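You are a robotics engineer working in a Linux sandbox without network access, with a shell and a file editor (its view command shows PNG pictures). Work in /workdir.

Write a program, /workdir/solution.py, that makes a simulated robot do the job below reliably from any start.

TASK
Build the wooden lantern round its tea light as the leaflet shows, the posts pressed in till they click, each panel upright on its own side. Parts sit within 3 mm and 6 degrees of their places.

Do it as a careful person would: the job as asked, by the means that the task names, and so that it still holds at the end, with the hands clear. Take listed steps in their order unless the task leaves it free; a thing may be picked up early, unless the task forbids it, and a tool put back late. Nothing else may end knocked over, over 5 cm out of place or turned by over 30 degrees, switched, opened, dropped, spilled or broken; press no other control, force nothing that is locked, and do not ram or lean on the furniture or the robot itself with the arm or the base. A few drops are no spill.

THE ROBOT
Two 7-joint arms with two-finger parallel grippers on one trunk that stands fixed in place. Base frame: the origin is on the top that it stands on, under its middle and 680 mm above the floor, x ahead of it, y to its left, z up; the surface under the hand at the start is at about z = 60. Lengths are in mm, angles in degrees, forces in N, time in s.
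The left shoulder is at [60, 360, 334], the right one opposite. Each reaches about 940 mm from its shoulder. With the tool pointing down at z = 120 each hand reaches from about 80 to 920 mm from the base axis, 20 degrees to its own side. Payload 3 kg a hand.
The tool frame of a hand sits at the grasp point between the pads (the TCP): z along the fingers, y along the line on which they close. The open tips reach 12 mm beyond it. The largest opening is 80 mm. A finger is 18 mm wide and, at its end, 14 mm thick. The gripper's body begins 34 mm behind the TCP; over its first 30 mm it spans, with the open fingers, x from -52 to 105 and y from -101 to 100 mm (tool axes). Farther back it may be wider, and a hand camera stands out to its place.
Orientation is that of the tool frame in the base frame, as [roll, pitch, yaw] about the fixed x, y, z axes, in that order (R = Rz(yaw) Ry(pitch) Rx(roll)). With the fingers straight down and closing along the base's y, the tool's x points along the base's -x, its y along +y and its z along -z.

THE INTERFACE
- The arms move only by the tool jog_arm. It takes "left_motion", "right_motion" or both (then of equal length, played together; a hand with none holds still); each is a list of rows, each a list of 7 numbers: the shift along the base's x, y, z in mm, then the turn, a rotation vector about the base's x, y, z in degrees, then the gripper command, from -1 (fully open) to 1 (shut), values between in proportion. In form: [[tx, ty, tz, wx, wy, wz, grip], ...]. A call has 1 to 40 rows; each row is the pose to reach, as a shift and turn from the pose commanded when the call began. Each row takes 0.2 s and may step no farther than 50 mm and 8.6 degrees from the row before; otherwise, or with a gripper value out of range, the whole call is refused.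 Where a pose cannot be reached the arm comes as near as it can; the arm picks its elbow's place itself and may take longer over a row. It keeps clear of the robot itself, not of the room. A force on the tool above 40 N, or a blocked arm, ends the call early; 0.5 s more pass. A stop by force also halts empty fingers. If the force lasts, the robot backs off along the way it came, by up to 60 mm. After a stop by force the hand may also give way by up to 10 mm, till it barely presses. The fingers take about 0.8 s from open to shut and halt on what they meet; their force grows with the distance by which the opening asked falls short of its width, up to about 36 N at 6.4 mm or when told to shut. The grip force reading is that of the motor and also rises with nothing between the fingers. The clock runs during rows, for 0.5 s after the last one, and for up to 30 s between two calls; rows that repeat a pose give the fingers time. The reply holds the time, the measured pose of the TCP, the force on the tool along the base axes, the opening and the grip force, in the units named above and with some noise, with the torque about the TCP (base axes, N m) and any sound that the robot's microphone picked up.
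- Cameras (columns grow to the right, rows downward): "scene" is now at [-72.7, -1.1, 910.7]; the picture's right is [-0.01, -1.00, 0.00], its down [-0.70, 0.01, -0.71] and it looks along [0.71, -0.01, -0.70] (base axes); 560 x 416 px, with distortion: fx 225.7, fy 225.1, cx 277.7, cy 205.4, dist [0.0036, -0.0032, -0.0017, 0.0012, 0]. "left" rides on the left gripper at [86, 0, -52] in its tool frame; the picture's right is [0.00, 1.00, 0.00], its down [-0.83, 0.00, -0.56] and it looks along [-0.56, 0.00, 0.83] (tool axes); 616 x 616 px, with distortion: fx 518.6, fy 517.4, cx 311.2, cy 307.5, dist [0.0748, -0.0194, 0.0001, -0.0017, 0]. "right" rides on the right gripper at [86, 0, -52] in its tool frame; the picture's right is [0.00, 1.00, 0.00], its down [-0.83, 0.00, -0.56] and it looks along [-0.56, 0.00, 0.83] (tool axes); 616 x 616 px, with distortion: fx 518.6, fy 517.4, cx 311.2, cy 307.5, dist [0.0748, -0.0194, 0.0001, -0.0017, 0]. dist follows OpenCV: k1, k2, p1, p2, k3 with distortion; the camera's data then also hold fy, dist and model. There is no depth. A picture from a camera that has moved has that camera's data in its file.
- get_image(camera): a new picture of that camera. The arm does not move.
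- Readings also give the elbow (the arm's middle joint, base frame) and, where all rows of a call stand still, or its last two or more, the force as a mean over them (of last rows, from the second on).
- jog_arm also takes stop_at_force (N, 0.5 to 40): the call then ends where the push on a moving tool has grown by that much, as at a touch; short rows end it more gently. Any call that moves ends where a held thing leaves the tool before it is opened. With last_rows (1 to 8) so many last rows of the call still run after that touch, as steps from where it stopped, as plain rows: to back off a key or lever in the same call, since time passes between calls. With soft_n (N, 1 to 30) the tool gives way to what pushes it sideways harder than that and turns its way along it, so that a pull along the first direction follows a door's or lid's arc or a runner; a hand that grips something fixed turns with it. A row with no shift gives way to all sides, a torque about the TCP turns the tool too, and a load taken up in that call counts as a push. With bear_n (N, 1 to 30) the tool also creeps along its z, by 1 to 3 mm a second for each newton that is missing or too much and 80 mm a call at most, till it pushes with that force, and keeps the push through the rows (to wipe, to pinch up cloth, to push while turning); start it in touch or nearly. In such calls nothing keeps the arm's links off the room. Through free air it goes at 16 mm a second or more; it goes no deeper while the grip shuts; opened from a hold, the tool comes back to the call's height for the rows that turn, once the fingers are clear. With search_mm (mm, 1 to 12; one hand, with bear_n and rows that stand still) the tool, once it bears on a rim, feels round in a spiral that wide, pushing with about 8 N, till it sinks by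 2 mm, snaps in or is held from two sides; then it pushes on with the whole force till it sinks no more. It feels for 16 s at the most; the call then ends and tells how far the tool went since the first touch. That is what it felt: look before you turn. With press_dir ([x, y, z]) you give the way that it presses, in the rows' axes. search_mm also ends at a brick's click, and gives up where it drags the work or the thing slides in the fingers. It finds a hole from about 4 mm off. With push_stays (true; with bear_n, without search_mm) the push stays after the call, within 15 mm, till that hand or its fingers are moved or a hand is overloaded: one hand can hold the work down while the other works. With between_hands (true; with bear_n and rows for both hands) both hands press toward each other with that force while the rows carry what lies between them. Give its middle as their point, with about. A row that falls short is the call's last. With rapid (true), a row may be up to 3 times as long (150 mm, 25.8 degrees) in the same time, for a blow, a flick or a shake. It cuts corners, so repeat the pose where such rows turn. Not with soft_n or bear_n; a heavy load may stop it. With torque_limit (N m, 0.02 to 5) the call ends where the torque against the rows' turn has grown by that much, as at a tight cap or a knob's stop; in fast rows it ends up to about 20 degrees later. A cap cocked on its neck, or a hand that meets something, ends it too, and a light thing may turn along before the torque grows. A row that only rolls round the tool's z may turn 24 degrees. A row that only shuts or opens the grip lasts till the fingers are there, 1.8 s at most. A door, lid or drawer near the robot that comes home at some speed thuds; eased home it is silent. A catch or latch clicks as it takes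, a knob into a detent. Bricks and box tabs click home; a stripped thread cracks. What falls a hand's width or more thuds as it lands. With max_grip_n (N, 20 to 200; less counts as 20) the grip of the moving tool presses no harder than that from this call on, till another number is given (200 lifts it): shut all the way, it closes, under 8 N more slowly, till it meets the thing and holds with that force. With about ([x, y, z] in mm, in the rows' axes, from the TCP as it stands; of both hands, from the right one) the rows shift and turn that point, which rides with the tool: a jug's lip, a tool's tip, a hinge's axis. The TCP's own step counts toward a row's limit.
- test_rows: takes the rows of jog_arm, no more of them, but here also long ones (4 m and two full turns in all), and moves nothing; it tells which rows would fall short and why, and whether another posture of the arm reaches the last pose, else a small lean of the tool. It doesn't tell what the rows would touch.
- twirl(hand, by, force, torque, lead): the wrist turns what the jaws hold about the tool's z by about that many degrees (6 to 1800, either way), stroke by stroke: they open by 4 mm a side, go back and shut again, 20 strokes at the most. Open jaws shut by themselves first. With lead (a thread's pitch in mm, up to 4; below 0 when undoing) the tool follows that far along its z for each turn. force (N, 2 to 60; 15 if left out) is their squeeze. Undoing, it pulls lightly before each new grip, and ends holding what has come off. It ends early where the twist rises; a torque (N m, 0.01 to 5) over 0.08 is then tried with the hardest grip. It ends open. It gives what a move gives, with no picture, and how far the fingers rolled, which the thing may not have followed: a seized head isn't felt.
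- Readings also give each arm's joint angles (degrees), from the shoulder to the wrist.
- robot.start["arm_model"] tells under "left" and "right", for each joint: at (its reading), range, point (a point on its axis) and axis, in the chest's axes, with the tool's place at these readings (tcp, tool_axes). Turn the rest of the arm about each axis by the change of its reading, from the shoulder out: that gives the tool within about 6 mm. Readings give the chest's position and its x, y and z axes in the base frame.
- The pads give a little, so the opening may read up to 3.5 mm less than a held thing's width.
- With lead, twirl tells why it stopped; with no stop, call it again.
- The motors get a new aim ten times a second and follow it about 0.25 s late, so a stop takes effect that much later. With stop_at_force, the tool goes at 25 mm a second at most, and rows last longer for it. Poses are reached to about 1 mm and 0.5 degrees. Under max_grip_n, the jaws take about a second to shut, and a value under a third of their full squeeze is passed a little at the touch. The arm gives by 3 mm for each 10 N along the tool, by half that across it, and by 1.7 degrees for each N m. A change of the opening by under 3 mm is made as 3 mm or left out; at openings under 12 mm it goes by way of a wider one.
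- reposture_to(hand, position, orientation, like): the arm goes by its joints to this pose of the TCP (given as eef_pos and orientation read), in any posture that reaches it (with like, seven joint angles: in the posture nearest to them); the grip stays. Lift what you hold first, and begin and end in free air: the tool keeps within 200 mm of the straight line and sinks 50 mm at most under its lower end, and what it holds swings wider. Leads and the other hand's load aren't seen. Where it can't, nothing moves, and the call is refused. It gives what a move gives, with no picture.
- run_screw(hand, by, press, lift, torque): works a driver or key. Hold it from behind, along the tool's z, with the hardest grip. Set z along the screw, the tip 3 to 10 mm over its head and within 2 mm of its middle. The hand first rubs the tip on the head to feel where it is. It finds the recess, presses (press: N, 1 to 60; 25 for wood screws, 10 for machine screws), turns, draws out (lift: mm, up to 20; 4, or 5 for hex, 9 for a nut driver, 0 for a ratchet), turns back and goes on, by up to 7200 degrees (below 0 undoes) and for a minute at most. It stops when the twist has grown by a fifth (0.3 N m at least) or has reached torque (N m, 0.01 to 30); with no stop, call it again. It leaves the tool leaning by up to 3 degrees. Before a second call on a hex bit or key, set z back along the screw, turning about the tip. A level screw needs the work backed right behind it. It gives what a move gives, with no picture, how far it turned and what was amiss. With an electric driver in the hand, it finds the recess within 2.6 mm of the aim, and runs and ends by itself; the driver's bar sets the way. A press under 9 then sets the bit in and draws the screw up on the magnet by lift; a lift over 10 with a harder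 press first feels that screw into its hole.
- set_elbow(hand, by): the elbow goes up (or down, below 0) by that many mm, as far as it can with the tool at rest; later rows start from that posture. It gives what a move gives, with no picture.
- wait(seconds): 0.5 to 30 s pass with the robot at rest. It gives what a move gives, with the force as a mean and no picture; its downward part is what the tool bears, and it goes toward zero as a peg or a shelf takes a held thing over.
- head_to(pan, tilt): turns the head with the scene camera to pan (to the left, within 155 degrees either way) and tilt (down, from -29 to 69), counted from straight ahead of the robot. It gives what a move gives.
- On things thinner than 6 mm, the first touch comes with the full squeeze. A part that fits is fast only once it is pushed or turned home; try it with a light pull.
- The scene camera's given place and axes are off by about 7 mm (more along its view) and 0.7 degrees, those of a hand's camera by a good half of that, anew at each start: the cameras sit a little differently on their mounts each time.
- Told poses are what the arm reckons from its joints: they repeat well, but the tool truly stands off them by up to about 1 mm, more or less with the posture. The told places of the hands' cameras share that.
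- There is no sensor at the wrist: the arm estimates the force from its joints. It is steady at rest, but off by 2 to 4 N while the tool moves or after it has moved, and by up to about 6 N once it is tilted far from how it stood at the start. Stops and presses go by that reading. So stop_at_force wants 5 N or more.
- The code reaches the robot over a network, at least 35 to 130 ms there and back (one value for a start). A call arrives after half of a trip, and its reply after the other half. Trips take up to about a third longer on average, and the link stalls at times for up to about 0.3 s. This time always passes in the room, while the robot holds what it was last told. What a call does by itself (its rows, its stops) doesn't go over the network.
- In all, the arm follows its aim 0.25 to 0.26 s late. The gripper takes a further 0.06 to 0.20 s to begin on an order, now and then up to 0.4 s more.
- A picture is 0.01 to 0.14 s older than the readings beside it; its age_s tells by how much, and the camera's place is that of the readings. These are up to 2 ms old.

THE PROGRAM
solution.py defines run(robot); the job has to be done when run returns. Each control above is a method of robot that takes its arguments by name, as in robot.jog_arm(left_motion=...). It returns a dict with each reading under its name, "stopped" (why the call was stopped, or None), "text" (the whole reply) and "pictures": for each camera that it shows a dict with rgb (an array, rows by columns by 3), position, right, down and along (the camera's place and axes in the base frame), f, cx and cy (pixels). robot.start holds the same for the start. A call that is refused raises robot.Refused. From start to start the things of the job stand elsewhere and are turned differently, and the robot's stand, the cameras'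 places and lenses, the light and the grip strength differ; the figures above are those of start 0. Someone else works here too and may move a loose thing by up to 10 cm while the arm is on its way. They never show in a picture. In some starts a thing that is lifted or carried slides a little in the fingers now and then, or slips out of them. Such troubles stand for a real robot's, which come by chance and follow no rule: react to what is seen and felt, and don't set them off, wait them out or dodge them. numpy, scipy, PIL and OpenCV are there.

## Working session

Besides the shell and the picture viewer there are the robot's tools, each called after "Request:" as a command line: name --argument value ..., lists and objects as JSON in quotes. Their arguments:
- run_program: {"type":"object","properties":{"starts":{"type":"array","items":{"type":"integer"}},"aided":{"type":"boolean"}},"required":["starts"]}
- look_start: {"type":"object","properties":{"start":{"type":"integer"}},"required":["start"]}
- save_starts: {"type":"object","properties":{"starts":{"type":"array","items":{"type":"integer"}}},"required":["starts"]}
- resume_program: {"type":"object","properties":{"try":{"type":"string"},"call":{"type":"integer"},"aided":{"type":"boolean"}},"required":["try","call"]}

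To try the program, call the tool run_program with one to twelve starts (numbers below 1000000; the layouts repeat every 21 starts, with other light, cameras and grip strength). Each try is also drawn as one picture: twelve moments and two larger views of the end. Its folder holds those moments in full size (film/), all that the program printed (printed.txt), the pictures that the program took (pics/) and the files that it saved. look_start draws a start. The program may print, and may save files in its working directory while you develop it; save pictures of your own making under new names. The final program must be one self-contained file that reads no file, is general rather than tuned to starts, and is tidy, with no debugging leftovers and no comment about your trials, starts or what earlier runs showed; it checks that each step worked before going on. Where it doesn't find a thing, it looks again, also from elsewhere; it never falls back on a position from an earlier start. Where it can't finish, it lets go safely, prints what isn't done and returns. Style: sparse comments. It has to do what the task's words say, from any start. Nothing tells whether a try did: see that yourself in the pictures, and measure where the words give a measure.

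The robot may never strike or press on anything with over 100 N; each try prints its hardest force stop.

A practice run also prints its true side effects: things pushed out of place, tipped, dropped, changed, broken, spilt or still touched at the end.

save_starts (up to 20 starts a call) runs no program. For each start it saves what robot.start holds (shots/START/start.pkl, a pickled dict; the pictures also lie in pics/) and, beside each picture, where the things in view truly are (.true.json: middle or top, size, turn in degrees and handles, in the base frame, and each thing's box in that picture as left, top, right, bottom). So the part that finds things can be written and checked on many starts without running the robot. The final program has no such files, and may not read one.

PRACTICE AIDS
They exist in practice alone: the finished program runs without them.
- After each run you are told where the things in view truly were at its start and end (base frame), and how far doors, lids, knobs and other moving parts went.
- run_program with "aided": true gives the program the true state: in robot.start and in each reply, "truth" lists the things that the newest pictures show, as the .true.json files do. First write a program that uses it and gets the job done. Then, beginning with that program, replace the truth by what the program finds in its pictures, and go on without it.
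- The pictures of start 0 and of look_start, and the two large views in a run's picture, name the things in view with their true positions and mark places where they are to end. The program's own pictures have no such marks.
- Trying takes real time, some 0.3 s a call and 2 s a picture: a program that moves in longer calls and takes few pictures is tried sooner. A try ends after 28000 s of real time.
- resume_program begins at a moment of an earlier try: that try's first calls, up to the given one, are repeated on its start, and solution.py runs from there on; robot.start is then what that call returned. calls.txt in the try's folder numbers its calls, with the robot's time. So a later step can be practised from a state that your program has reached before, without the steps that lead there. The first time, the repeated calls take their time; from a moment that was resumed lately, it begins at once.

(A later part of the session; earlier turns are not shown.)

```bash
cd /workdir && ls && cat build.sh && wc -l src/*.py && cat src/z_dev.py
```

```text
__pycache__
build.sh
col.py
crop.py
dev.py
e1.py
e10.py
e11.py
e12.py
e13.py
e14.py
e15.py
e16.py
e17.py
e18.py
e19.py
e2.py
e20.py
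e3.py
e4.py
e5.py
e6.py
e7.py
e8.py
e9.py
ed.py
exp1.py
hz.py
kv.py
leafs.py
lg.sh
lib.py
m2.py
mont.py
o1.txt
o2.txt
off.py
pics
probe1.py
probe2.py
runs
shots
solution.py
src
src_v1
src_v2
src_v3
src_v4
src_v5
src_v6
src_v7
st.py
start0
sv.py
t1.py
t10.py
t11.py
t12.py
t13.py
t14.py
t15.py
t16.py
t17.py
t18.py
t19.py
t2.py
t20.py
t21.py
t22.py
t22b.py
t23.py
t24.py
t25.py
t26.py
t27.py
t28.py
t29.py
t3.py
t30.py
t31.py
t32.py
t33.py
t34.py
t35.py
t4.py
t5.py
t6.py
t7.py
t8.py
t9.py
tab.py
ts.py
v
#!/bin/bash
cd /workdir
if [ "$1" = final ]; then cat src/[a-y]_*.py | grep -v '^ *\(note\|keep\)(' > solution.py; else cat src/[a-z]_*.py > solution.py; fi
python -m py_compile solution.py && wc -l solution.py
    77 src/a_head.py
   268 src/b_shapes.py
   425 src/c_vision.py
    99 src/d_arm.py
   167 src/e_world.py
   294 src/f_motion.py
   382 src/g_job.py
   494 src/h_job.py
    99 src/z_dev.py
  2305 total


# ---- development only
import pickle, traceback, time, re
np.set_printoptions(precision=2, suppress=True, linewidth=200)
_LOG = open('log.txt', 'w'); _N = [0, 0]; _TRUTH = {}; _KEYS = set()
def _s(a):
    if isinstance(a, (float, np.floating)): return f'{a:.2f}'
    if isinstance(a, (list, tuple)): return '(' + ', '.join(map(_s, a)) + ')'
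    return str(a)
def note(*a):
    _LOG.write(' '.join(map(_s, a)) + '\n'); _LOG.flush()
def _peak():
    import resource; return resource.getrusage(resource.RUSAGE_SELF).ru_maxrss // 1024
def keep(tag, views, things, others=None):
    _N[1] += 1
    def plain(t): return (t.kind, t.T.copy(), t.shape.__dict__.copy())
    d = dict(views=[(v.image.astype(np.uint8), v.focal, v.middle, v.lens, v.tool, v.mount.copy(), v.slack.copy(), v.opening) for v in views],
             things=[plain(t) for t in things], others=[plain(t) for t in (others or []) if t not in things])
    pickle.dump(d, open(f'k{_N[1]:03d}_{tag}.pkl', 'wb')); note('   kept', f'k{_N[1]:03d}_{tag}', _peak())
_vinit = View.__init__
def _vi(self, picture, tool, opening, mount):
    _vinit(self, picture, tool, opening, mount); self.opening = opening
View.__init__ = _vi
class _Spy:
    def __init__(self, robot): self.r = robot; self.start = robot.start; self.Refused = robot.Refused; _KEYS.update(robot.start)
    def inject(self, name, k):
        job = _JOB[0]; arm = job and job.carrier
        if not arm or name not in ('jog_arm', 'reposture_to') or arm.other.load: return None
        h = arm.hand; kind = arm.load.kind
        if name == 'jog_arm' and (h + '_motion' not in k or 'bear_n' in k) or k.get('hand', h) != h: return None
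        if _TRAVEL and (name == 'jog_arm' or job.planner.setbacks): return None
        if _LOW and (job.planner.setbacks or kind not in SEATS or name != 'jog_arm' or not any(norm(arm.load.at[:2] - T[:2, 3]) < 5 and -3 < arm.load.at[2] - T[2, 3] - HANDLING[kind].entry < 18 for T in job.planner.seat_poses(kind))): return None
        if _RNG[0].random() >= _INJECT.get(kind, _INJECT.get('panel' if kind in PANELS else '', 0)) or _DROPS[kind] >= 1 + (kind == 'post'): return None
        _DROPS[kind] += 1
        if name == 'jog_arm':
            rows = k[h + '_motion']; rows = rows[:_RNG[0].integers(1, len(rows) + 1)]
            self.r.jog_arm(**{**k, h + '_motion': rows})
        else:
            q = arm.q + _RNG[0].uniform(0.1, 1) * (np.array(k['like']) - arm.q); T = arm.chain.forward(q[None])[0]
            self.r.reposture_to(hand=h, position=T[:3, 3].tolist(), orientation=Rotation.from_matrix(T[:3, :3]).as_euler('xyz', degrees=True).tolist(), like=q.tolist())
        g = max(-1, 1 - (arm.hold + 8) / 40)
        self.r.jog_arm(**{h + '_motion': [[0, 0, 0, 0, 0, 0, g]] * 2}); _N[0] += 2
        r = self.r.jog_arm(**{h + '_motion': [[0, 0, 0, 0, 0, 0, 1]] * 3})
        note('INJECTED', kind, apply(tool_reading(r, h) @ arm.grip, arm.load.shape.middle))
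        return r
    def __getattr__(self, name):
        def f(**k):
            _N[0] += 1
            try: r = self.inject(name, k) or getattr(self.r, name)(**k)
            except self.Refused as e:
                note(f'  #{_N[0]} {name} REFUSED', str(e)[:300]); raise
            if name not in ('get_image', 'wait', 'test_rows'):
                h = k.get('hand') or ('left' if 'left_motion' in k else 'right')
                what = np.array(k[h + '_motion'][-1]) if name == 'jog_arm' else np.array(k.get('position', [0]))
                extra = np.abs(np.array(k['like']) - r[h + '_joint angles']).max().round(1) if 'like' in k else ''
                note(f'  #{_N[0]} t{r["t"]:.1f} {name[:3]} {h[0]}', what, '->', np.array(r[h + '_eef_pos']), 'F', np.array(r[h + '_ft_force']), 'w', r[h + '_width'], r[h + '_finger_force'], extra, r['stopped'] or '')
            if set(r) - _KEYS: note('    KEYS', {k: r[k] for k in set(r) - _KEYS if k != 'pictures'}); _KEYS.update(r)
            for line in r['text'].split('\n'):
                if not re.match(r'(t|left_\w+|right_\w+|left_joint angles|right_joint angles|left_mean force|right_mean force|left joints allow.*|right joints allow.*|stops so far|chest position|chest axes|head pan, tilt|truth):', line) and name != 'get_image' and line.strip(): note('    TEXT', line[:400])
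            now = {}
            for t in r.get('truth') or []:
                now.setdefault(t['name'], []).append((*t['centre'], t['yaw'], t['tilt']))
            for n, L in now.items():
                for e in L:
                    if e not in _TRUTH.get(n, []) and 'type' not in n: note('      TRUE', n, *[int(x) for x in e])
                _TRUTH[n] = (L + _TRUTH.get(n, []))[:8] if len(L) > 1 or n in ('corner post', 'panel holder', 'leaflet') else L
            return r
        return f
_INJECT = {'post':0.15,'panel':0.2,'tea light':0.2,'roof':0.0}; _TRAVEL = False; _LOW = False; _HIDE = [False]
_JOB = [None]; _RNG = [None]; _DROPS = collections.Counter()
_jinit = Job.__init__
def _ji(self, robot):
    _jinit(self, robot); _JOB[0] = self; _RNG[0] = np.random.default_rng(int(robot.start['pictures']['left']['rgb'].sum()))
Job.__init__ = _ji
_insert = Job.insert
def _ins(self, arm, level):
    r = _insert(self, arm, level)
    if _HIDE[0] and len(self.planner.fitted) == 2 + _N[0] % 3 and self.link.clicks:
        _HIDE[0] = False; self.link.clicks -= 1; note('INJECTED hidden click'); return False
    return r
Job.insert = _ins
_LOSE = set(); _BLOCK = set()
_place = Job.place
def _pl(self, arm, seat, q):
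    kind = arm.load.kind
    if kind in _LOSE:
        _LOSE.discard(kind); arm.other.park(); arm.travel(q); self.lantern.lost = True; self.lantern.T = shifted(self.lantern.T, [30, -25, 0]); note('INJECTED lost lantern'); raise Trouble('injected loss')
    if kind in _BLOCK:
        _BLOCK.discard(kind); arm.travel(q); note('INJECTED block'); raise Blocked('injected block')
    return _place(self, arm, seat, q)
Job.place = _pl
_run = run
def run(robot):
    t0 = time.process_time()
    try: _run(_Spy(robot))
    except Exception:
        note(traceback.format_exc()); print(traceback.format_exc()[-100:]); s = _Spy(robot); s.wait(seconds=2); [s.get_image(camera=c) for c in ('scene', 'left', 'right')]
    note('cpu', time.process_time() - t0); note('peak', _peak())
```

```bash
cd /workdir && cat src/h_job.py
```

```text
# ---------------------------------------------------------------- the job

class Job:
    def __init__(self, robot):
        self.link, self.world = Link(robot), World()
        self.arms = left, right = [Arm(self.link, hand, self.world) for hand in HANDS]
        left.other, right.other = right, left
        self.lantern = self.planner = self.seat = None

    @property
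    def carrier(self):
        return next((arm for arm in self.arms if arm.load), None)

    def overview(self, arm):
        """Pictures of the arm's half of the table from high above."""
        views = []
        arm.other.park()
        for x, y, z, pitch in (250, 170, 560, 30), (470, 170, 580, 34), (560, 170, 530, 10), (400, 560, 680, 20):
            R = DOWN @ turn(Y * pitch)
            arm.travel(arm.posture(pose([x, arm.side * y, z] - R @ CAMERA[:3, 3], axes=R)))
            views.append(arm.look())
        return views

    def survey(self):
        world, views, motions = self.world, [], {}
        for arm in self.arms:
            arm.squeeze, rise = -0.5, 480 - arm.tool[2, 3]
            motions[arm.hand + "_motion"] = [[0, 0, rise * k / 10, 0, 0, 0, arm.squeeze] for k in range(1, 11)]
        self.link.call("jog_arm", **motions)
        for arm in self.arms:
            views += self.overview(arm)
            align_on_fingers(views[-4:])
        world.find_table(views)
        for n in range(4):
            world.things = [Thing(kind, pose()) for kind in KIT]
            for thing in world.things:
                thing.lost = True
                world.find(views, thing)
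            world.z += calibrate(views, world.but())
            note('table', world.z, [a.mount for a in self.arms])
            if n and world.complete():
                break
            found = [thing.at for thing in world.but() if thing.kind != "leaflet"] or [[500, 0, world.z]]
            for arm in self.arms[::-1]:
                for _ in range(2):
                    point = np.mean(found, 0) * [1, 0, 0] + [0, arm.side * (60 + 70 * n), world.z + 20]
                    views.append(arm.look_at(point, 400, [view for view in views if view.mount is arm.mount][3:]))
            world.z += calibrate(views, world.but())
        world.things = [thing for thing in world.things if not thing.lost or thing.kind in STEPS]
        note('\n'.join(f'{t.kind} {t.at} {yaw_of(t.T):.0f} {t.lost}' for t in world.things))
        keep('survey', views, world.things)
        if not world.all("base"):
            raise Trouble("the base was not found")
        self.lantern = world.all("base")[0]
        self.planner = Planner(world, self.arms, self.lantern)

    def views_of(self, points, distance):
        """Pictures from several sides, by the hand that holds a part or else by the one that is better placed."""
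        points, views = np.clip(points, [*AREA[0], -999], [880, AREA[1][1], 999]), []
        arm = self.carrier or min(self.arms, key=lambda arm: arm.viewpoint(points.mean(0), distance, ())[0])
        if arm.load and arm.load.kind == "roof":  # it fills that hand's picture
            arm = arm.other
        for point in points:
            if np.isfinite(arm.viewpoint(point, distance, views)[0]):
                views.append(arm.look_at(point, distance, views))
        return views

    def look_for(self, thing, reach):
        world, last = self.world, thing.T
        if reach:
            views = self.views_of([*thing.middle[:2], world.z + 20] + level(circle(reach - 130, n=4), 0), 380)
        else:
            views = [view for arm in self.arms for view in self.overview(arm)]
        if not views:
            return
        world.review(views, [arm.load for arm in self.arms])
        for other in world.things:
            if other.lost and not other.fallen:
                world.find(views, other, reach, also=[other.T])
        keep('round', views, world.but())
        if thing.lost and thing.kind in SEATS:
            thing.fallen, likely = True, [last, *self.planner.seat_poses(thing.kind)]
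            for trial in world.candidates(views, thing, reach, 0.8 * FAIR, likely)[:3]:
                thing.T, thing.lost = trial.T, False
                world.refine_fallen(thing, self.views_of([thing.middle] * 3, 230), views, last)
                keep('close', thing.views, [thing], world.but())
                if not thing.lost:
                    return
            thing.T = last

    def look_round(self):
        """Looks for what is no longer where it was, first near its last place and then all over the table."""
        for thing in sorted(self.world.things, key=lambda thing: thing is not self.lantern):
            for reach in (130, 260, None) if thing.kind in (self.lantern.kind, self.planner.todo[0]) else ():
                if thing.lost:
                    self.look_for(thing, reach)
            if thing.lost and thing.kind in (self.lantern.kind, self.planner.todo[0]):
                self.planner.setbacks += 4
                raise Trouble(f"the {thing.kind} was not found")

    def grasp(self, plan, part_of=None):
        arm, thing, grip, target = plan.arm, plan.thing, plan.grip, part_of or plan.thing
        within, views = inv(target.T) @ thing.T, list(target.views)
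        arm.open(grip.opening)
        arm.travel(plan.q)
        for back, shift in (STANDOFF, 6), (60, 2), (28, 1.5):
            arm.go(target.T @ within @ grip.pose @ pose(-Z * back))
            views.append(arm.look())
            keep('pick', views[-1:], [target], self.world.things)
            self.world.track(views, target, shift)
        thing.T = target.T @ within
        arm.go(thing.T @ grip.pose @ pose(-Z * 4))
        arm.go(thing.T @ grip.pose, 0.6, 1.5)
        arm.shut(HANDLING[thing.kind].force)
        if abs(arm.width - grip.width) > 2.5:
            target.lost = target is not arm.other.load
            raise Trouble(f"the {thing.kind} is not between the fingers")

    def take(self, plan):
        """Grips a part; the jaws centre it and square it up."""
        arm, thing, nominal = plan.arm, plan.thing, inv(plan.grip.pose)
        self.grasp(plan)
        error = offset(nominal, inv(arm.tool) @ thing.T) * [1, 0, 1, 0, 1, 0]
        arm.load, arm.grip, arm.hold = thing, nudged(nominal, error), arm.width
        self.seat, thing.views = plan.seat, []

    def pick(self, plan):
        note('=== plan', plan.thing.kind, plan.cost, plan.arm.hand, plan.seat, plan.q, plan.grip.pose[:3, 3], plan.grip.pose[:3, 2], plan.grip.width, 'RESCUE' * plan.thing.fallen)
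        plan.arm.other.park()
        self.take(plan)
        if plan.thing.fallen:
            self.draw_clear(plan.arm)
        else:
            plan.thing.origin = plan.thing.T
        plan.arm.move(Z * 50, step=12)
        plan.arm.rise()

    def draw_clear(self, arm):
        """Lifts a part off the lantern; if the lantern comes along, sets it down again and rocks the part loose."""
        thing, lantern = arm.load, self.lantern
        if cdist(thing.cloud, lantern.cloud).min() > 20:
            return
        for rock in (0,) if thing.kind == "post" else (6, -12, 18, -24, 0):
            arm.move(Z * 24, step=4)
            views, others = [arm.look()], self.world.but(lantern)
            resting, raised = (Thing(lantern.kind, shifted(lantern.T, Z * z), lantern.shape) for z in (0, 20))
            raised.fallen = True
            stays, follows = settle(views, resting, others, 10), settle(views, raised, others, 8)
            keep('draw', views, [resting, raised], others)
            note('draw clear', stays, follows, offset(lantern.T, raised.T))
            if follows < max(stays + 0.1, 0.48) or raised.at[2] < self.world.z + 8:
                return
            arm.move(-Z * 24, step=4, stop_at_force=6)
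            arm.move(spin=rock * arm.tool[:3, 1], about=(thing.at - arm.tool[:3, 3]).tolist(), stop_at_force=10)
        arm.let_go()
        thing.lost = thing.fallen = True
        raise Trouble(f"the {thing.kind} is stuck in the lantern")

    def hand_over(self, giver):
        thing, (offer, plan) = giver.load, self.planner.plan_hand_over(giver)
        note('=== hand over', plan.cost, plan.arm.hand, plan.grip.pose[:3, 3], plan.grip.pose[:3, 2], plan.q, offer)
        giver.other.park()
        giver.travel(offer)
        self.check_grip(giver, giver.look())
        hand = Thing("hand", giver.tool, giver.shape)
        self.world.things.append(hand)
        thing.fallen = True
        try:
            self.take(plan)
        finally:
            self.world.things.remove(hand)
            thing.lost &= not self.carrier
        giver.let_go()
        giver.withdraw(70)
        giver.park()

    def slide(self, thing, plan):
        arm, way = plan.arm, offset(thing.T, plan.seat)
        note('=== slide', thing.kind, arm.hand, plan.cost, way, plan.grip.pose[:3, 2], plan.thing.at)
        arm.other.park()
        self.grasp(plan, thing)
        grip = inv(arm.tool) @ thing.T
        if plan.grip.width:
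            arm.move(way[:3], way[3:], step=8, about=(thing.at - arm.tool[:3, 3]).tolist(), stop_at_force=15)
        else:
            arm.move(-Z * 7, step=2)
            arm.move(way[:3], step=5, bear_n=8, press_dir=[0, 0, -1])
            arm.move(Z * 10)
        self.world.put(thing, nudged(thing.T, offset(thing.T, arm.tool @ grip) * [1, 1, 0, 0, 0, 1]))
        if plan.grip.width:
            arm.let_go()
        arm.rise()
        arm.open(38)
        for other in self.world.things:
            other.lost |= other is thing or other.fallen
        self.look_round()

    def check_grip(self, arm, view):
        """Finds how the part sits in the fingers, and whether it has slid."""
        load, axes = arm.load, arm.tool[:3, :3]
        others, slid = self.world.but(load), Thing(load.kind, load.T)
        firm = [0.4, 0.2, 0.3, 0.15, 0.2, 3 if load.kind == "roof" else 0.15]
        if load.kind == "roof":
            snap([view], load, others, flat_twists(1.5, 5))
        fit([view], load, others, firm, axes, (6, 4, 3, 2, 1.5, 1.2), slid.T)
        for scale in 1, 0.35:
            x, z, pitch = (lattice(*[np.linspace(-scale, scale, 15)] * 3) * [7, 14, 12]).T[..., None]
            spin = pitch * axes[:, 1]
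            shift = x * axes[:, 0] + z * axes[:, 2] + np.cross(np.radians(spin), slid.at - arm.tool[:3, 3])
            snap([view], slid, others, np.c_[shift, spin])
        fit([view], slid, others, [1.5, 0.2, 1.5, 0.15, 1.5, firm[5]], axes)
        note('load', offset(arm.grip, inv(arm.tool) @ load.T), match([view], load, others), 'or', offset(arm.grip, inv(arm.tool) @ slid.T), match([view], slid, others))
        (share, count), (slid_share, slid_count) = match([view], load, others), match([view], slid, others)
        more_edges = load.kind == "post" and slid_share * slid_count > 1.1 * share * count
        if slid_share > 0.5 and (slid_share > share + 0.12 or more_edges):
            load.T = slid.T
        arm.grip = inv(arm.tool) @ load.T

    def choose_seat(self, arm):
        """The seat, the part's turning in it and the posture above it, or nothing if none suits the grip."""
        kind, held = arm.load.kind, held_by(arm)
        indices = self.planner.next_seats() if self.seat is None else [self.seat]
        if slant(held.pose) > 64:
            return None
        cost, q = self.planner.place_costs(arm, kind, [self.lantern.T @ SEATS[kind][k] for k in indices], [held])
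        cost = self.planner.varied(cost + np.abs(q - arm.q).max(3) / 400)
        _, s, t = argmin(cost)
        return (SEATS[kind][indices[s]] @ turnings(kind)[t], q[0, s, t]) if np.isfinite(cost.min()) else None

    def place(self, arm, seat, q):
        thing, lantern, entry = arm.load, self.lantern, HANDLING[arm.load.kind].entry
        arm.other.park()
        arm.travel(q)
        for height, shift in (hover_height(thing.kind), 6), (entry + 16, 2), (entry + 3, 1), (entry + 3, 0):
            arm.go(shifted(lantern.T @ seat @ inv(arm.grip), Z * height), 0.45 if shift < 2 else 1.5)
            if arm.width < arm.hold - 0.5 and not self.planner.setbacks:
                raise Blocked(f"the {thing.kind} has slid in the fingers")
            if shift:
                view = arm.look()
                keep('place', [view], [lantern, thing], self.world.things)
                self.world.track([view], lantern, shift)
                self.check_grip(arm, view)
        self.fit_in(arm, seat)

    def fit_in(self, arm, seat):
        thing, lantern, clicks = arm.load, self.lantern, self.link.clicks
        note('before', offset(thing.T, lantern.T @ seat))
        try:
            home = self.insert(arm, (lantern.T @ seat)[2, 3])
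        finally:
            thing.clicked = self.link.clicks > clicks
        note('seated', home, thing.at[2] - (lantern.T @ seat)[2, 3], arm.force, thing.clicked)
        if arm.force[2] > 3.5:
            arm.move(Z * (arm.force[2] - 1) / 2.5)
        if not home and not thing.clicked:
            raise Blocked(f"the {thing.kind} did not go into its seat")
        arm.let_go()
        thing.T, thing.fallen = lantern.T @ seat, True
        if thing.kind == "post" and not thing.clicked:
            self.press_on_top(arm, thing)
        arm.move(Z * 60)
        self.confirm(arm, thing, seat)

    def insert(self, arm, seat_level):
        """Feels the part into its seat and pushes it down, up to a click; gives whether it got down."""
        thing, entry, lag, clicks = arm.load, HANDLING[arm.load.kind].entry, 0, self.link.clicks

        def height():
            return thing.at[2] - seat_level

        def silent():
            return self.link.clicks == clicks

        for _ in range(4):
            lag -= arm.move(-2 * Z)[2]
            if lag > 2:
                break
        note('entry', lag, height(), arm.force)
        if lag > 1.4 and height() > 2 and silent():
            arm.move(rest=2, bear_n=10, search_mm=4, press_dir=[0, 0, -1])
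            note('searched', height(), arm.force)
            if height() > entry - 2:
                return False
        if height() > 8 and silent():
            arm.move(-Z * (height() - 3), step=5, stop_at_force=12)
            if height() > 25:
                return False
        if silent():
            arm.move(-Z * min(height() + 1.5, 8), step=1.5)
        while thing.kind == "post" and silent() and arm.force[2] < 34 and height() > -4 and not self.link.stopped:
            arm.move(-3 * Z, step=1.5)
            note('push', height(), arm.force)
        return height() < (4 if thing.kind == "post" else 2)

    def press_on_top(self, arm, post):
        """Presses till the post clicks; one that tumbled and stays silent under the hardest push stands on its head."""
        clicks = self.link.clicks
        arm.move(Z * 45)
        arm.shut()
        top = apply(post.T, Z * POST_LENGTH)
        arm.go(pose(top + 8 * Z - 12 * arm.tool[:3, 2], axes=arm.tool[:3, :3]))
        arm.move(-Z * 16, step=2)
        for _ in range(7):
            if self.link.clicks > clicks or self.link.stopped:
                break
            arm.move(-Z * 4, step=2)
        note('top press', arm.force, self.link.clicks - clicks)
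        silent = self.link.clicks == clicks and self.link.stopped
        post.clicked = self.link.clicks > clicks or silent and not post.tumbled
        arm.move(Z * 25)
        arm.open(32)
        if silent and post.tumbled:
            post.T = end_for_end(post)
            raise Trouble("the post did not click")

    def confirm(self, arm, thing, seat):
        """Looks till the pictures show the part where it was let go."""
        world, lantern, views = self.world, self.lantern, [arm.look()]
        while True:
            thing.T = lantern.T @ seat
            settle(views, lantern, world.but(lantern), 4, 4)
            thing.T = lantern.T @ seat
            fit(views, thing, world.but(), [1, 1, 0.3, 0.3, 0.3, 0.5])
            share, count = match(views, thing, world.but())
            note('confirm', thing.kind, share, count, offset(lantern.T @ seat, thing.T), match(views, lantern, world.but(lantern)))
            keep('after', views[-1:], [lantern, thing], [])
            if share > GOOD and count > 15 or len(views) > 2:
                break
            views.append(arm.look_at(thing.middle, 260, views))
        thing.lost = share < 0.45
        if thing.lost or not self.count_in(thing):
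            thing.lost = True
            raise Trouble(f"the {thing.kind} does not show in its seat")

    def seat_of(self, thing, slack=1.0):
        """Which of the open seats a part sits in."""
        for index in self.planner.open_seats(thing.kind):
            T = inv(self.lantern.T @ SEATS[thing.kind][index]) @ thing.T
            errors = norm(T[:2, 3]), T[2, 3], lean_of(T), wrap(yaw_of(T), thing.shape.period or 1)
            if (np.abs(errors) < slack * np.array([2.8, 2, 3, 4])).all():
                return index
        return None

    def count_in(self, thing):
        """Makes the part one with the lantern if it is home."""
        kind, lantern, index = thing.kind, self.lantern, self.seat_of(thing)
        if index is None or kind == "post" and not thing.clicked:
            return False
        self.world.things.remove(thing)
        lantern.kind = "lantern"
        lantern.shape = lantern.shape.joined(thing.shape, SEATS[kind][index], kind != "tea light")
        self.planner.fitted.append((kind, index))
        return True

    def put_back(self, arm):
        """Sets the part down where it came from, or else on a free piece of the table."""
        thing, lying = arm.load, pose(axes=DOWN) @ arm.grip
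        foot = np.r_[apply(lying, thing.shape.middle)[:2], apply(lying, thing.shape.cloud)[:, 2].min()]
        spots = [thing.origin] + [pose(spot, yaw) @ shifted(lying, -foot)
                                  for spot in self.planner.free_spots(thing) for yaw in range(0, 360, 60)]
        cost, q = self.planner.place_costs(arm, thing.kind, spots, [held_by(arm)])
        cost[:, 1:] += 20
        _, s, t = argmin(cost)
        if np.isfinite(cost.min()):
            arm.other.park()
            arm.travel(q[0, s, t])
            arm.go(shifted(spots[s] @ turnings(thing.kind)[t] @ inv(arm.grip), Z * 25))
        self.set_down(arm)
        thing.fallen = s > 0 or not np.isfinite(cost.min())

    def set_down(self, arm):
        thing = arm.load
        for _ in range(3):
            arm.move(-Z * min(thing.cloud[:, 2].min() - self.world.z, 160), step=4, stop_at_force=6)
            if self.link.stopped:
                break
        arm.let_go()
        thing.lost = thing.fallen = True
        arm.rise()

    def press_home(self, post, index):
        """Finishes a post that stands in a socket; pulling it could lift the base."""
        plan = self.planner.plan_moving(post, [post], [post.T])
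        if not plan:
            raise Trouble("the post in its socket cannot be reached")
        plan.arm.other.park()
        self.take(plan)
        seat = SEATS["post"][index]
        self.fit_in(plan.arm, seat @ pose(yaw=90 * round(yaw_of(inv(self.lantern.T) @ post.T) / 90)))

    def recover(self, thing):
        """Does the next thing that a fallen part needs; gives False if there is no way."""
        index = self.seat_of(thing, 2.5)
        if self.count_in(thing):
            pass
        elif thing.kind == "post" and index is not None:
            self.press_home(thing, index)
        elif plan := self.planner.plan_rescue(thing):
            self.pick(plan)
        elif way := self.planner.plan_room(thing):
            self.slide(*way)
        else:
            return False
        return True

    def fetch(self):
        planner, kind = self.planner, self.planner.todo[0]
        if any(self.recover(thing) for thing in self.world.all(kind) if thing.fallen):
            return
        plan = planner.plan_fetch()
        new_stage = not planner.setbacks and len(planner.fitted) in (1, 5)
        hard = not plan or plan.cost > 8 + planner.setbacks or new_stage and self.awkward()
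        if hard and (slide := planner.plan_slide()):
            self.slide(self.lantern, slide)
            plan = planner.plan_fetch()
        plan = plan or cheapest(map(planner.plan_rescue, self.world.all(kind)))
        if not plan:
            raise Trouble(f"neither arm can fit the {kind}")
        self.pick(plan)

    def deliver(self):
        try:
            for _ in range(3):
                if way := self.choose_seat(self.carrier):
                    return self.place(self.carrier, *way)
                self.hand_over(self.carrier)
            raise Blocked("the part cannot be brought to its seat")
        except Blocked:
            self.back_off()
            self.put_back(self.carrier)
            raise

    def awkward(self):
        outlook = self.planner.outlook([self.lantern.T]).min()
        note('outlook', outlook)
        return outlook > 2 * len(self.planner.todo)

    def back_off(self):
        for thing in self.world.things:
            thing.lost |= thing.fallen and not self.carrier
        for arm in sorted(self.arms, key=lambda arm: bool(arm.load)):
            if arm.load:
                self.draw_clear(arm)
            elif arm.squeeze > 0.9:
                arm.let_go()
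            if not arm.load and arm.surroundings().from_boxes(arm.tool[None], arm.boxes()).min() < 30:
                arm.withdraw()
            arm.rise()

    def advance(self):
        self.look_round()
        if not self.carrier:
            self.fetch()
        if self.carrier:
            self.deliver()

    def build(self):
        if not any(attempt(self.survey) for _ in range(2)):
            return
        planner = self.planner
        while planner.todo and planner.setbacks < 14:
            todo = planner.todo
            if not attempt(self.advance):
                any(attempt(self.back_off) for _ in range(2))
            planner.setbacks = planner.setbacks + 1 if planner.todo == todo else 0

    def finish(self):
        attempt(self.back_off)
        for step in self.put_back, self.set_down:
            if self.carrier:
                attempt(step, self.carrier)
        for arm in self.arms:
            attempt(arm.park)
        todo = self.planner.todo if self.planner else STEPS
        print("Not done: " + ", ".join(todo) + "." if todo else "The lantern is built.")


def attempt(step, *arguments):
    """Gives whether the step went through; odd pictures may also upset the sums."""
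    try:
        step(*arguments)
    except (Trouble, ValueError, LookupError, ArithmeticError, cv2.error) as trouble:
        note('!!! TROUBLE', trouble, '' if isinstance(trouble, Trouble) else traceback.format_exc())
        print(f"Setback: {trouble}.")
        return False
    return True


def run(robot):
    job = Job(robot)
    job.build()
    job.finish()
```

```bash
cd /workdir && sed -i "s/_INJECT = {'post':0.15,'panel':0.2,'tea light':0.2,'roof':0.0}/_INJECT = {}/" src/z_dev.py && cp -r src src_v8 && ./build.sh final && awk 'length>120' solution.py; grep -n 'note(\|keep(\|traceback\|pickle\|open(' solution.py | grep -v 'arm.open\|self.open\|def open'; python -m pyflakes solution.py 2>&1 | head; sed -n 1,420p solution.py
```

```text
2178 solution.py
python3.13: No module named pyflakes
"""Builds the wooden lantern: tea light, four posts, four panels, roof."""
import collections
import functools
import itertools

import cv2
import numpy as np
from scipy.ndimage import gaussian_filter, gaussian_filter1d, map_coordinates, maximum_filter
from scipy.sparse.csgraph import dijkstra
from scipy.spatial import cKDTree
from scipy.spatial.distance import cdist
from scipy.spatial.transform import Rotation

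X, Y, Z = np.eye(3)
HANDS = ("left", "right")
CAMERA = np.array([[0, -0.8266, -0.5628, 86], [1, 0, 0, 0], [0, -0.5628, 0.8266, -52], [0, 0, 0, 1]])
DOWN = np.diag([-1.0, 1.0, -1.0])


class Trouble(Exception):
    """A step went wrong in a way that another attempt may mend."""


class Blocked(Trouble):
    """The planned way is barred; a part in hand has to be set down and taken afresh."""


# ---------------------------------------------------------------- poses

def turn(vector):
    return Rotation.from_rotvec(np.asarray(vector, float), degrees=True).as_matrix()


def turn_of(matrix):
    return Rotation.from_matrix(matrix).as_rotvec(degrees=True)


def pose(at=(0, 0, 0), yaw=0.0, axes=None):
    T = np.eye(4)
    T[:3, :3] = turn(Z * yaw) if axes is None else axes
    T[:3, 3] = at
    return T


def shifted(T, by):
    T = T.copy()
    T[..., :3, 3] += by
    return T


def nudged(T, twist):
    return pose(T[:3, 3] + twist[:3], axes=turn(twist[3:]) @ T[:3, :3])


def offset(A, B):
    """The shift and turn that lead from pose A to pose B."""
    return np.r_[B[:3, 3] - A[:3, 3], turn_of(B[:3, :3] @ A[:3, :3].T)]


def apply(T, points):
    return np.asarray(points) @ T[:3, :3].T + T[:3, 3]


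def yaw_of(T):
    return np.degrees(np.arctan2(T[1, 0], T[0, 0]))


def lean_of(T):
    return np.degrees(np.arccos(np.clip(T[2, 2], -1, 1)))


def wrap(angle, period=360.0):
    return (angle + period / 2) % period - period / 2


inv = np.linalg.inv
norm = np.linalg.norm


# ---------------------------------------------------------------- shapes of the things

def rectangle(a, b=None, at=(0, 0)):
    b = a if b is None else b
    return np.array([[a, b], [-a, b], [-a, -b], [a, -b]], float) + at


def circle(radius, at=(0, 0), n=32):
    a = np.arange(n) * 2 * np.pi / n
    return radius * np.c_[np.cos(a), np.sin(a)] + at


def rounded(half, radius):
    arc = circle(radius, n=12)
    return np.vstack([np.roll(arc, -3 * k, 0)[:4] + c for k, c in enumerate(rectangle(half - radius))])


def outward(outline):
    step = np.roll(outline, -1, 0) - outline
    return np.c_[step[:, 1], -step[:, 0], np.zeros(len(step))] / norm(step, axis=1)[:, None]


def level(outline, z):
    return np.c_[outline, np.full(len(outline), float(z))]


def lattice(xs, ys, zs):
    return np.array(list(itertools.product(xs, ys, zs)), float)


class Shape:
    """Edge samples to fit, colour tests to search by, boxes that hide, and points to keep clear of."""

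    def __init__(self, period, spacing=4.0, hides_itself=False):
        self.period, self.spacing, self.hides_itself = period, spacing, hides_itself
        self.edges = np.zeros((0, 13))  # point, direction, normals of the two faces, whether only seen as an outline
        self.boxes = np.zeros((0, 6))  # middle, half size
        self.cloud = np.zeros((0, 3))
        self.painted = np.zeros((0, 3))  # points that show the part's own hue from every side
        self.tests = []

    @property
    def middle(self):
        return (self.cloud.min(0) + self.cloud.max(0)) / 2

    def edge(self, a, b, face, other, rim_only=False):
        a, b = np.asarray(a, float), np.asarray(b, float)
        length = norm(b - a)
        n = max(1, round(length / self.spacing))
        rows = [np.r_[a + (b - a) * (k + 1) / (n + 1), (b - a) / length, face, other, rim_only] for k in range(n)]
        self.edges = np.vstack([self.edges, rows])

    def ring(self, outline, z, face=Z):
        corners = level(outline, z)
        for a, b, side in zip(corners, np.roll(corners, -1, 0), outward(outline)):
            self.edge(a, b, side, face)

    def drawing(self, corners, face):
        for a, b in zip(corners, np.roll(corners, -1, 0)):
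            self.edge(a, b, face, face)

    def hole(self, outline, z):
        self.drawing(level(outline, z), Z)

    def prism(self, outline, low, high, smooth=False):
        self.ring(outline, high)
        self.ring(outline, low, -Z)
        sides = outward(outline)
        for p, side, before in zip(outline, sides, np.roll(sides, 1, 0)):
            self.edge([*p, low], [*p, high], side, before, smooth)

    def lathe(self, profile):
        ring = circle(1, n=12)
        for (r0, z0), (r1, z1) in zip(profile, profile[1:]):
            sides = outward(ring) * (z1 - z0) + Z * (r0 - r1)
            for p, side, before in zip(ring, sides, np.roll(sides, 1, 0)):
                self.edge([*p * r0, z0], [*p * r1, z1], side, before, True)

    def box(self, a, b, low, high, at=(0, 0), solid=True):
        row = np.array([*at, (low + high) / 2, a, b, (high - low) / 2])
        self.boxes = np.vstack([self.boxes, row])
        if solid:
            grid = lattice(*(np.linspace(-1, 1, 2 + int(half / 4)) for half in row[3:]))
            self.cloud = np.vstack([self.cloud, row[:3] + grid[np.abs(grid).max(1) == 1] * row[3:]])

    def drum(self, radius, low, high):
        self.box(0.68 * radius, 0.68 * radius, low, high, solid=False)
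        self.cloud = np.vstack([self.cloud] + [level(circle(radius, n=12), z) for z in (low, high)])

    def test(self, channel, inside, outside, low, high, floor=0.4):
        """The channel's mean at `inside`, less that at `outside`, should rise from `low` to `high`."""
        self.tests.append((channel, inside, outside, low, high, floor))

    def joined(self, other, T, rigidly):
        both, R = Shape(360, hides_itself=True), T[:3, :3]
        turned = (other.edges[:, 3:12].reshape(-1, 3) @ R.T).reshape(-1, 9)
        edges = np.c_[apply(T, other.edges[:, :3]), turned, other.edges[:, 12]]
        both.edges = np.vstack([self.edges, edges]) if rigidly else self.edges
        both.boxes = np.vstack([self.boxes, np.c_[apply(T, other.boxes[:, :3]), other.boxes[:, 3:] @ np.abs(R.T)]])
        both.cloud = np.vstack([self.cloud, apply(T, other.cloud)])
        return both


PITCH, BASE_TOP, RECESS_FLOOR = 42.0, 12.0, 8.0
TENON, POST_BODY_TOP, POST_LENGTH, PANEL_HEIGHT = 8.0, 98.0, 106.0, 89.0
CORNERS = rectangle(PITCH)
NOWHERE = np.zeros((0, 3))
PANELS = ("fir", "house", "star", "heart")


def base_shape():
    s = Shape(90)
    s.ring(rounded(57.9, 5), BASE_TOP - 0.8)
    for c in CORNERS:
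        s.hole(rectangle(5.9, at=c), BASE_TOP)
    s.hole(circle(20.5), BASE_TOP)
    s.box(57, 57, 0, BASE_TOP - 1)
    s.cloud *= [58 / 57, 58 / 57, BASE_TOP / (BASE_TOP - 1)]
    plate = level(circle(44, n=8), BASE_TOP)[::2]
    s.test("warm", plate, level(circle(75, n=4), 0), 0.0, 0.12)
    s.test("bright", level(circle(4, n=4), BASE_TOP), plate, -0.5, -0.2)
    s.test("bright", plate, level(CORNERS, BASE_TOP), 0.05, 0.3)
    return s


def roof_shape():
    s = Shape(90)
    s.ring(rounded(57.9, 5), 6)
    for c in CORNERS:
        s.hole(circle(4.6, c, 8), 6.6)
    s.prism(circle(12, n=16), 17.6, 30, True)
    s.box(57, 57, 0, 6)
    s.drum(12, 17.6, 34)
    plate = level(circle(46, n=4), 6)
    s.test("warm", plate, level(circle(75, n=4), 0), 0.0, 0.12)
    s.test("bright", plate, level(circle(4, n=4), 27), 0.15, 0.45, 0.2)
    s.test("bright", plate, level(CORNERS, 6), 0.0, 0.2)
    return s


def light_shape():
    s = Shape(0, hides_itself=True)
    s.prism(circle(19), 0, 16.2, True)
    s.drum(19, 0, 17)
    s.spacing = 2.0
    s.lathe([(3, 18), (4.6, 23), (3.2, 30), (0.8, 36)])
    s.drum(4, 20, 26)
    s.box(0.5, 0.5, 17, 36)
    top = level(circle(14, n=8), 17)
    s.test("bright", top, level(circle(28, n=8), 0), -0.15, 0.05)
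    s.test("warm", np.array([[0, 0, 26.0]]), top, 0.0, 0.15)
    s.test("vivid", NOWHERE, top, -0.3, -0.15)
    return s


def post_shape():
    s = Shape(90, 6.0, True)
    for c in rectangle(5.7):
        s.prism(rectangle(3.3, at=c), TENON, POST_BODY_TOP - 0.7)
        s.box(3.3, 3.3, TENON, POST_BODY_TOP - 0.7, c, solid=False)
    s.box(5, 5, 0, POST_BODY_TOP, solid=False)
    s.box(2, 2, POST_BODY_TOP, POST_LENGTH - 1)
    s.spacing = 2.5
    s.prism(rectangle(4.9), 0.6, TENON)
    s.prism(circle(3, n=10), POST_BODY_TOP, POST_LENGTH - 0.8, True)
    body = lattice((-9, 0, 9), (-9, 0, 9), np.linspace(TENON, POST_BODY_TOP, 12))
    s.cloud = np.vstack([s.cloud, body[body[:, :2].any(1)], level(rectangle(5), 0)])
    s.painted = np.vstack([lattice((-6, 6), (-6, 6), np.linspace(11, 95, 9)), Z * 3, Z * 103])
    s.test("post", lattice((-5, 5), (-5, 5), (45, 70, 93)), NOWHERE, 0.1, 0.5, 0.1)
    return s


MOTIFS = {  # the right half of each, from the top down
    "fir": [(0, 73.5), (12.3, 49.7), (8.3, 49.7), (16.5, 37.7), (10, 37.7), (21, 24.8), (4, 24.8), (4, 17)],
    "house": [(0, 71.5), (23.5, 48.3), (17.2, 48.3), (17.2, 20.2), (5, 20.2), (5, 38.4)],
    "star": [(0, 70.5), (6.8, 54.3), (24.4, 52.6), (11.1, 41.3), (15, 24), (0, 33.2)],
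    "heart": [(0, 55.7), (4, 62.5), (11, 65.4), (18, 63.3), (22.8, 55.5), (21.5, 48), (16, 41.5), (5, 31.3), (0, 25)],
}


def panel_shape(name):
    s = Shape(180)
    s.prism(rectangle(36.5, 2), 0, PANEL_HEIGHT)
    s.box(36.5, 2, 0, PANEL_HEIGHT)
    half = np.array(MOTIFS[name], float)
    outline = np.vstack([half, (half * [-1, 1])[half[:, 0] > 0][::-1]])
    for side in (-1, 1):
        s.drawing(np.insert(outline, 1, 2 * side, 1), side * Y)
    s.spacing = 1.0
    for x, z in itertools.product((-1, 1), (-1, 1)):
        corner = np.array([36.5 * x, 0, (z > 0) * PANEL_HEIGHT])
        s.edge(corner - 2 * Y, corner + 2 * Y, x * X, z * Z)
    rim = lattice(np.linspace(-33, 33, 7), [0], np.linspace(3.5, PANEL_HEIGHT - 3.5, 9))
    s.painted = rim[(np.abs(rim[:, 0]) > 30) | (np.abs(rim[:, 2] - PANEL_HEIGHT / 2) > 38)]
    s.test(name, lattice((-31, -25, 25, 31), [0], (33, 57, 84)), NOWHERE, 0.1, 0.8, 0.0)
    return s


def panel_holder_shape():
    s = Shape(180, 8.0, True)
    for y in (-16.65, 16.65):
        s.prism(rectangle(100, 13.35, (0, y)), 0, 22)
        s.box(100, 13.35, 0, 22, (0, y))
    s.test("warm", lattice(range(-90, 91, 30), (-18, 18), [22]), lattice((-114, 114), (-18, 18), [0]), 0.1, 0.35, 0.2)
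    return s


def post_holder_shape():
    s = Shape(90, 6.0)
    s.prism(rectangle(55), 0, 21)
    for c in rectangle(30):
        s.hole(circle(13.5, c, 12), 21)
    s.box(55, 55, 0, 21)
    wood = level(np.vstack([circle(45, n=4), [0, 0]]), 21)
    s.test("warm", wood, level(circle(75, n=4), 0), 0.2, 0.4, 0.2)
    s.test("bright", wood, level(rectangle(30), 21), 0.1, 0.4, 0.2)
    return s


def leaflet_shape():
    s = Shape(360, 20.0)
    corners = np.array([[-211, -96.5, 4], [211, -96.5, 4], [211, 57, 264], [-211, 57, 264]])
    s.drawing(corners, np.array([0, -0.87, 0.5]))
    for side in corners[[0, 3]], corners[[1, 2]]:
        line = np.linspace(*side, 8)[1:-1]
        s.test("bright", line * [0.97, 1, 1], line * [1.06, 1, 1], 0.0, 0.2, 0.7)
    for f in np.arange(6) / 6:
        s.box(205, 85 - 96 * (f + 1 / 6) + 14, 266 * f, 266 * (f + 1 / 6), (0, 56 * (f + 1 / 6) + 4), solid=False)
    grid = lattice(np.linspace(-1, 1, 19), np.linspace(-1, 1, 7), np.linspace(0, 1, 13))
    x, y, f = grid[np.abs(grid[:, :2]).max(1) == 1].T
    s.cloud = np.c_[212 * x, 56 * f + y * (98 - 96 * f), 268 * f]
    return s


def fingers_shape(opening):
    s = Shape(360, 1.3)
    for side in (-1, 1):
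        y = side * (opening / 2 + np.array([2, 9, 9.3, 14.2, 7.5, 14]))
        s.edge([9, y[0], 9.8], [9, y[1], 9.8], X, X)
        s.edge([9, y[2], -7], [9, y[2], 8.8], X, X)
        s.edge([9, y[3], -7], [9, y[3], 8.8], X, X)
        s.box(9.5, 7.5, -10, 11.5, (0, y[4]))
        s.box(10.5, 13.5, -34, -10, (0, y[5]))
    return s


def boxes_between(*corners):
    low, high = np.array(corners[::2], float), np.array(corners[1::2], float)
    return np.c_[(low + high) / 2, (high - low) / 2]


@functools.cache
def hand_shape(opening):
    """The gripper's body, in the first two boxes, and its fingers."""
    s, inner = Shape(360), opening / 2
    for x, y, z, a, b, c in boxes_between(
            (-33, -102, -115), (33, 102, -34), (-53, -28, -115), (106, 28, -34),
            (-9.5, inner, -10), (9.5, inner + 15, 11.5), (-9.5, -inner - 15, -10), (9.5, -inner, 11.5),
            (-11, inner + 1, -34), (11, inner + 27, -10), (-11, -inner - 27, -34), (11, -inner - 1, -10)):
        s.box(a, b, z - c, z + c, (x, y))
    return s


SHAPES = {"base": base_shape(), "roof": roof_shape(), "tea light": light_shape(), "post": post_shape(),
          "panel holder": panel_holder_shape(), "post holder": post_holder_shape(), "leaflet": leaflet_shape(),
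          "spot": Shape(0), **{name: panel_shape(name) for name in PANELS}}


# ---------------------------------------------------------------- pictures

class Thing:
    def __init__(self, kind, T, shape=None):
        self.kind, self.T, self.shape = kind, T, shape or SHAPES[kind]
        self.lost = self.fallen = self.tumbled = self.clicked = False
        self.origin, self.views = T, []  # where it was taken from; the pictures that it was found in after a fall

    @property
    def at(self):
        return self.T[:3, 3]

    @property
    def middle(self):
        return apply(self.T, self.shape.middle)

    @property
    def cloud(self):
        return apply(self.T, self.shape.cloud)

    def holds(self, points, grow):
        local = apply(inv(self.T), points)[:, None]
        return (np.abs(local - self.shape.boxes[:, :3]) < self.shape.boxes[:, 3:] + grow).all(2).any(1)


HUES = {  # middle, tolerance, least saturation
    "post": (-29, 13, 0.1), "fir": (-126, 20, 0.14), "house": (131, 22, 0.14), "star": (-78, 8, 0.35),
    "heart": (-3, 10, 0.28),
}


def ramp(value, low, high):
    return np.clip((value - low) / (high - low), 0, 1)


def packed(plane):
    """A measure in bytes, to spare memory, with its lowest value and its step."""
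    low, step = plane.min(), np.ptp(plane) / 255 + 1e-9
    return np.rint((plane - low) / step).astype(np.uint8), low, step


class View:
    """One picture of a hand's camera; `mount` is the shared estimate of how that camera sits off its told place."""

    def __init__(self, picture, tool, opening, mount):
        self.image = np.ascontiguousarray(picture["rgb"], np.uint8)
        self.focal = np.array([picture["f"], picture.get("fy", picture["f"])])
        self.middle = np.array([picture["cx"], picture["cy"]])
        self.lens = np.asarray(picture.get("dist", np.zeros(5)), float)
        self.tool, self.mount, self.slack = tool, mount, np.zeros(6)
        self.fingers = Thing("fingers", tool, fingers_shape(opening))
        self.place()

    def place(self):
        self.fingers.T = nudged(self.tool, self.slack)
        self.T = self.fingers.T @ CAMERA @ nudged(np.eye(4), self.mount)
        self.free = self.uncovered([(self.fingers.T, box) for box in self.fingers.shape.boxes])

    def uncovered(self, boxes):
        mask = np.ones(self.image.shape[:2], np.uint8)
        for T, box in boxes:
            corners = apply(T, box[:3] + lattice(*[(-1, 1)] * 3) * (box[3:] + 0.8))
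            if self.rays(corners)[2].min() > 10:
                cv2.fillConvexPoly(mask, cv2.convexHull(self.project(corners)[0].astype(np.int32)), 0)
        return mask

    def clear_of(self, things):
        """Where the picture shows neither the fingers nor the tall parts of these things."""
        tall = [(thing.T, box) for thing in things for box in thing.shape.boxes if box[5] > 15]
        return self.free * self.uncovered(tall)

    def rays(self, points):
        T = self.T.astype(points.dtype)
```

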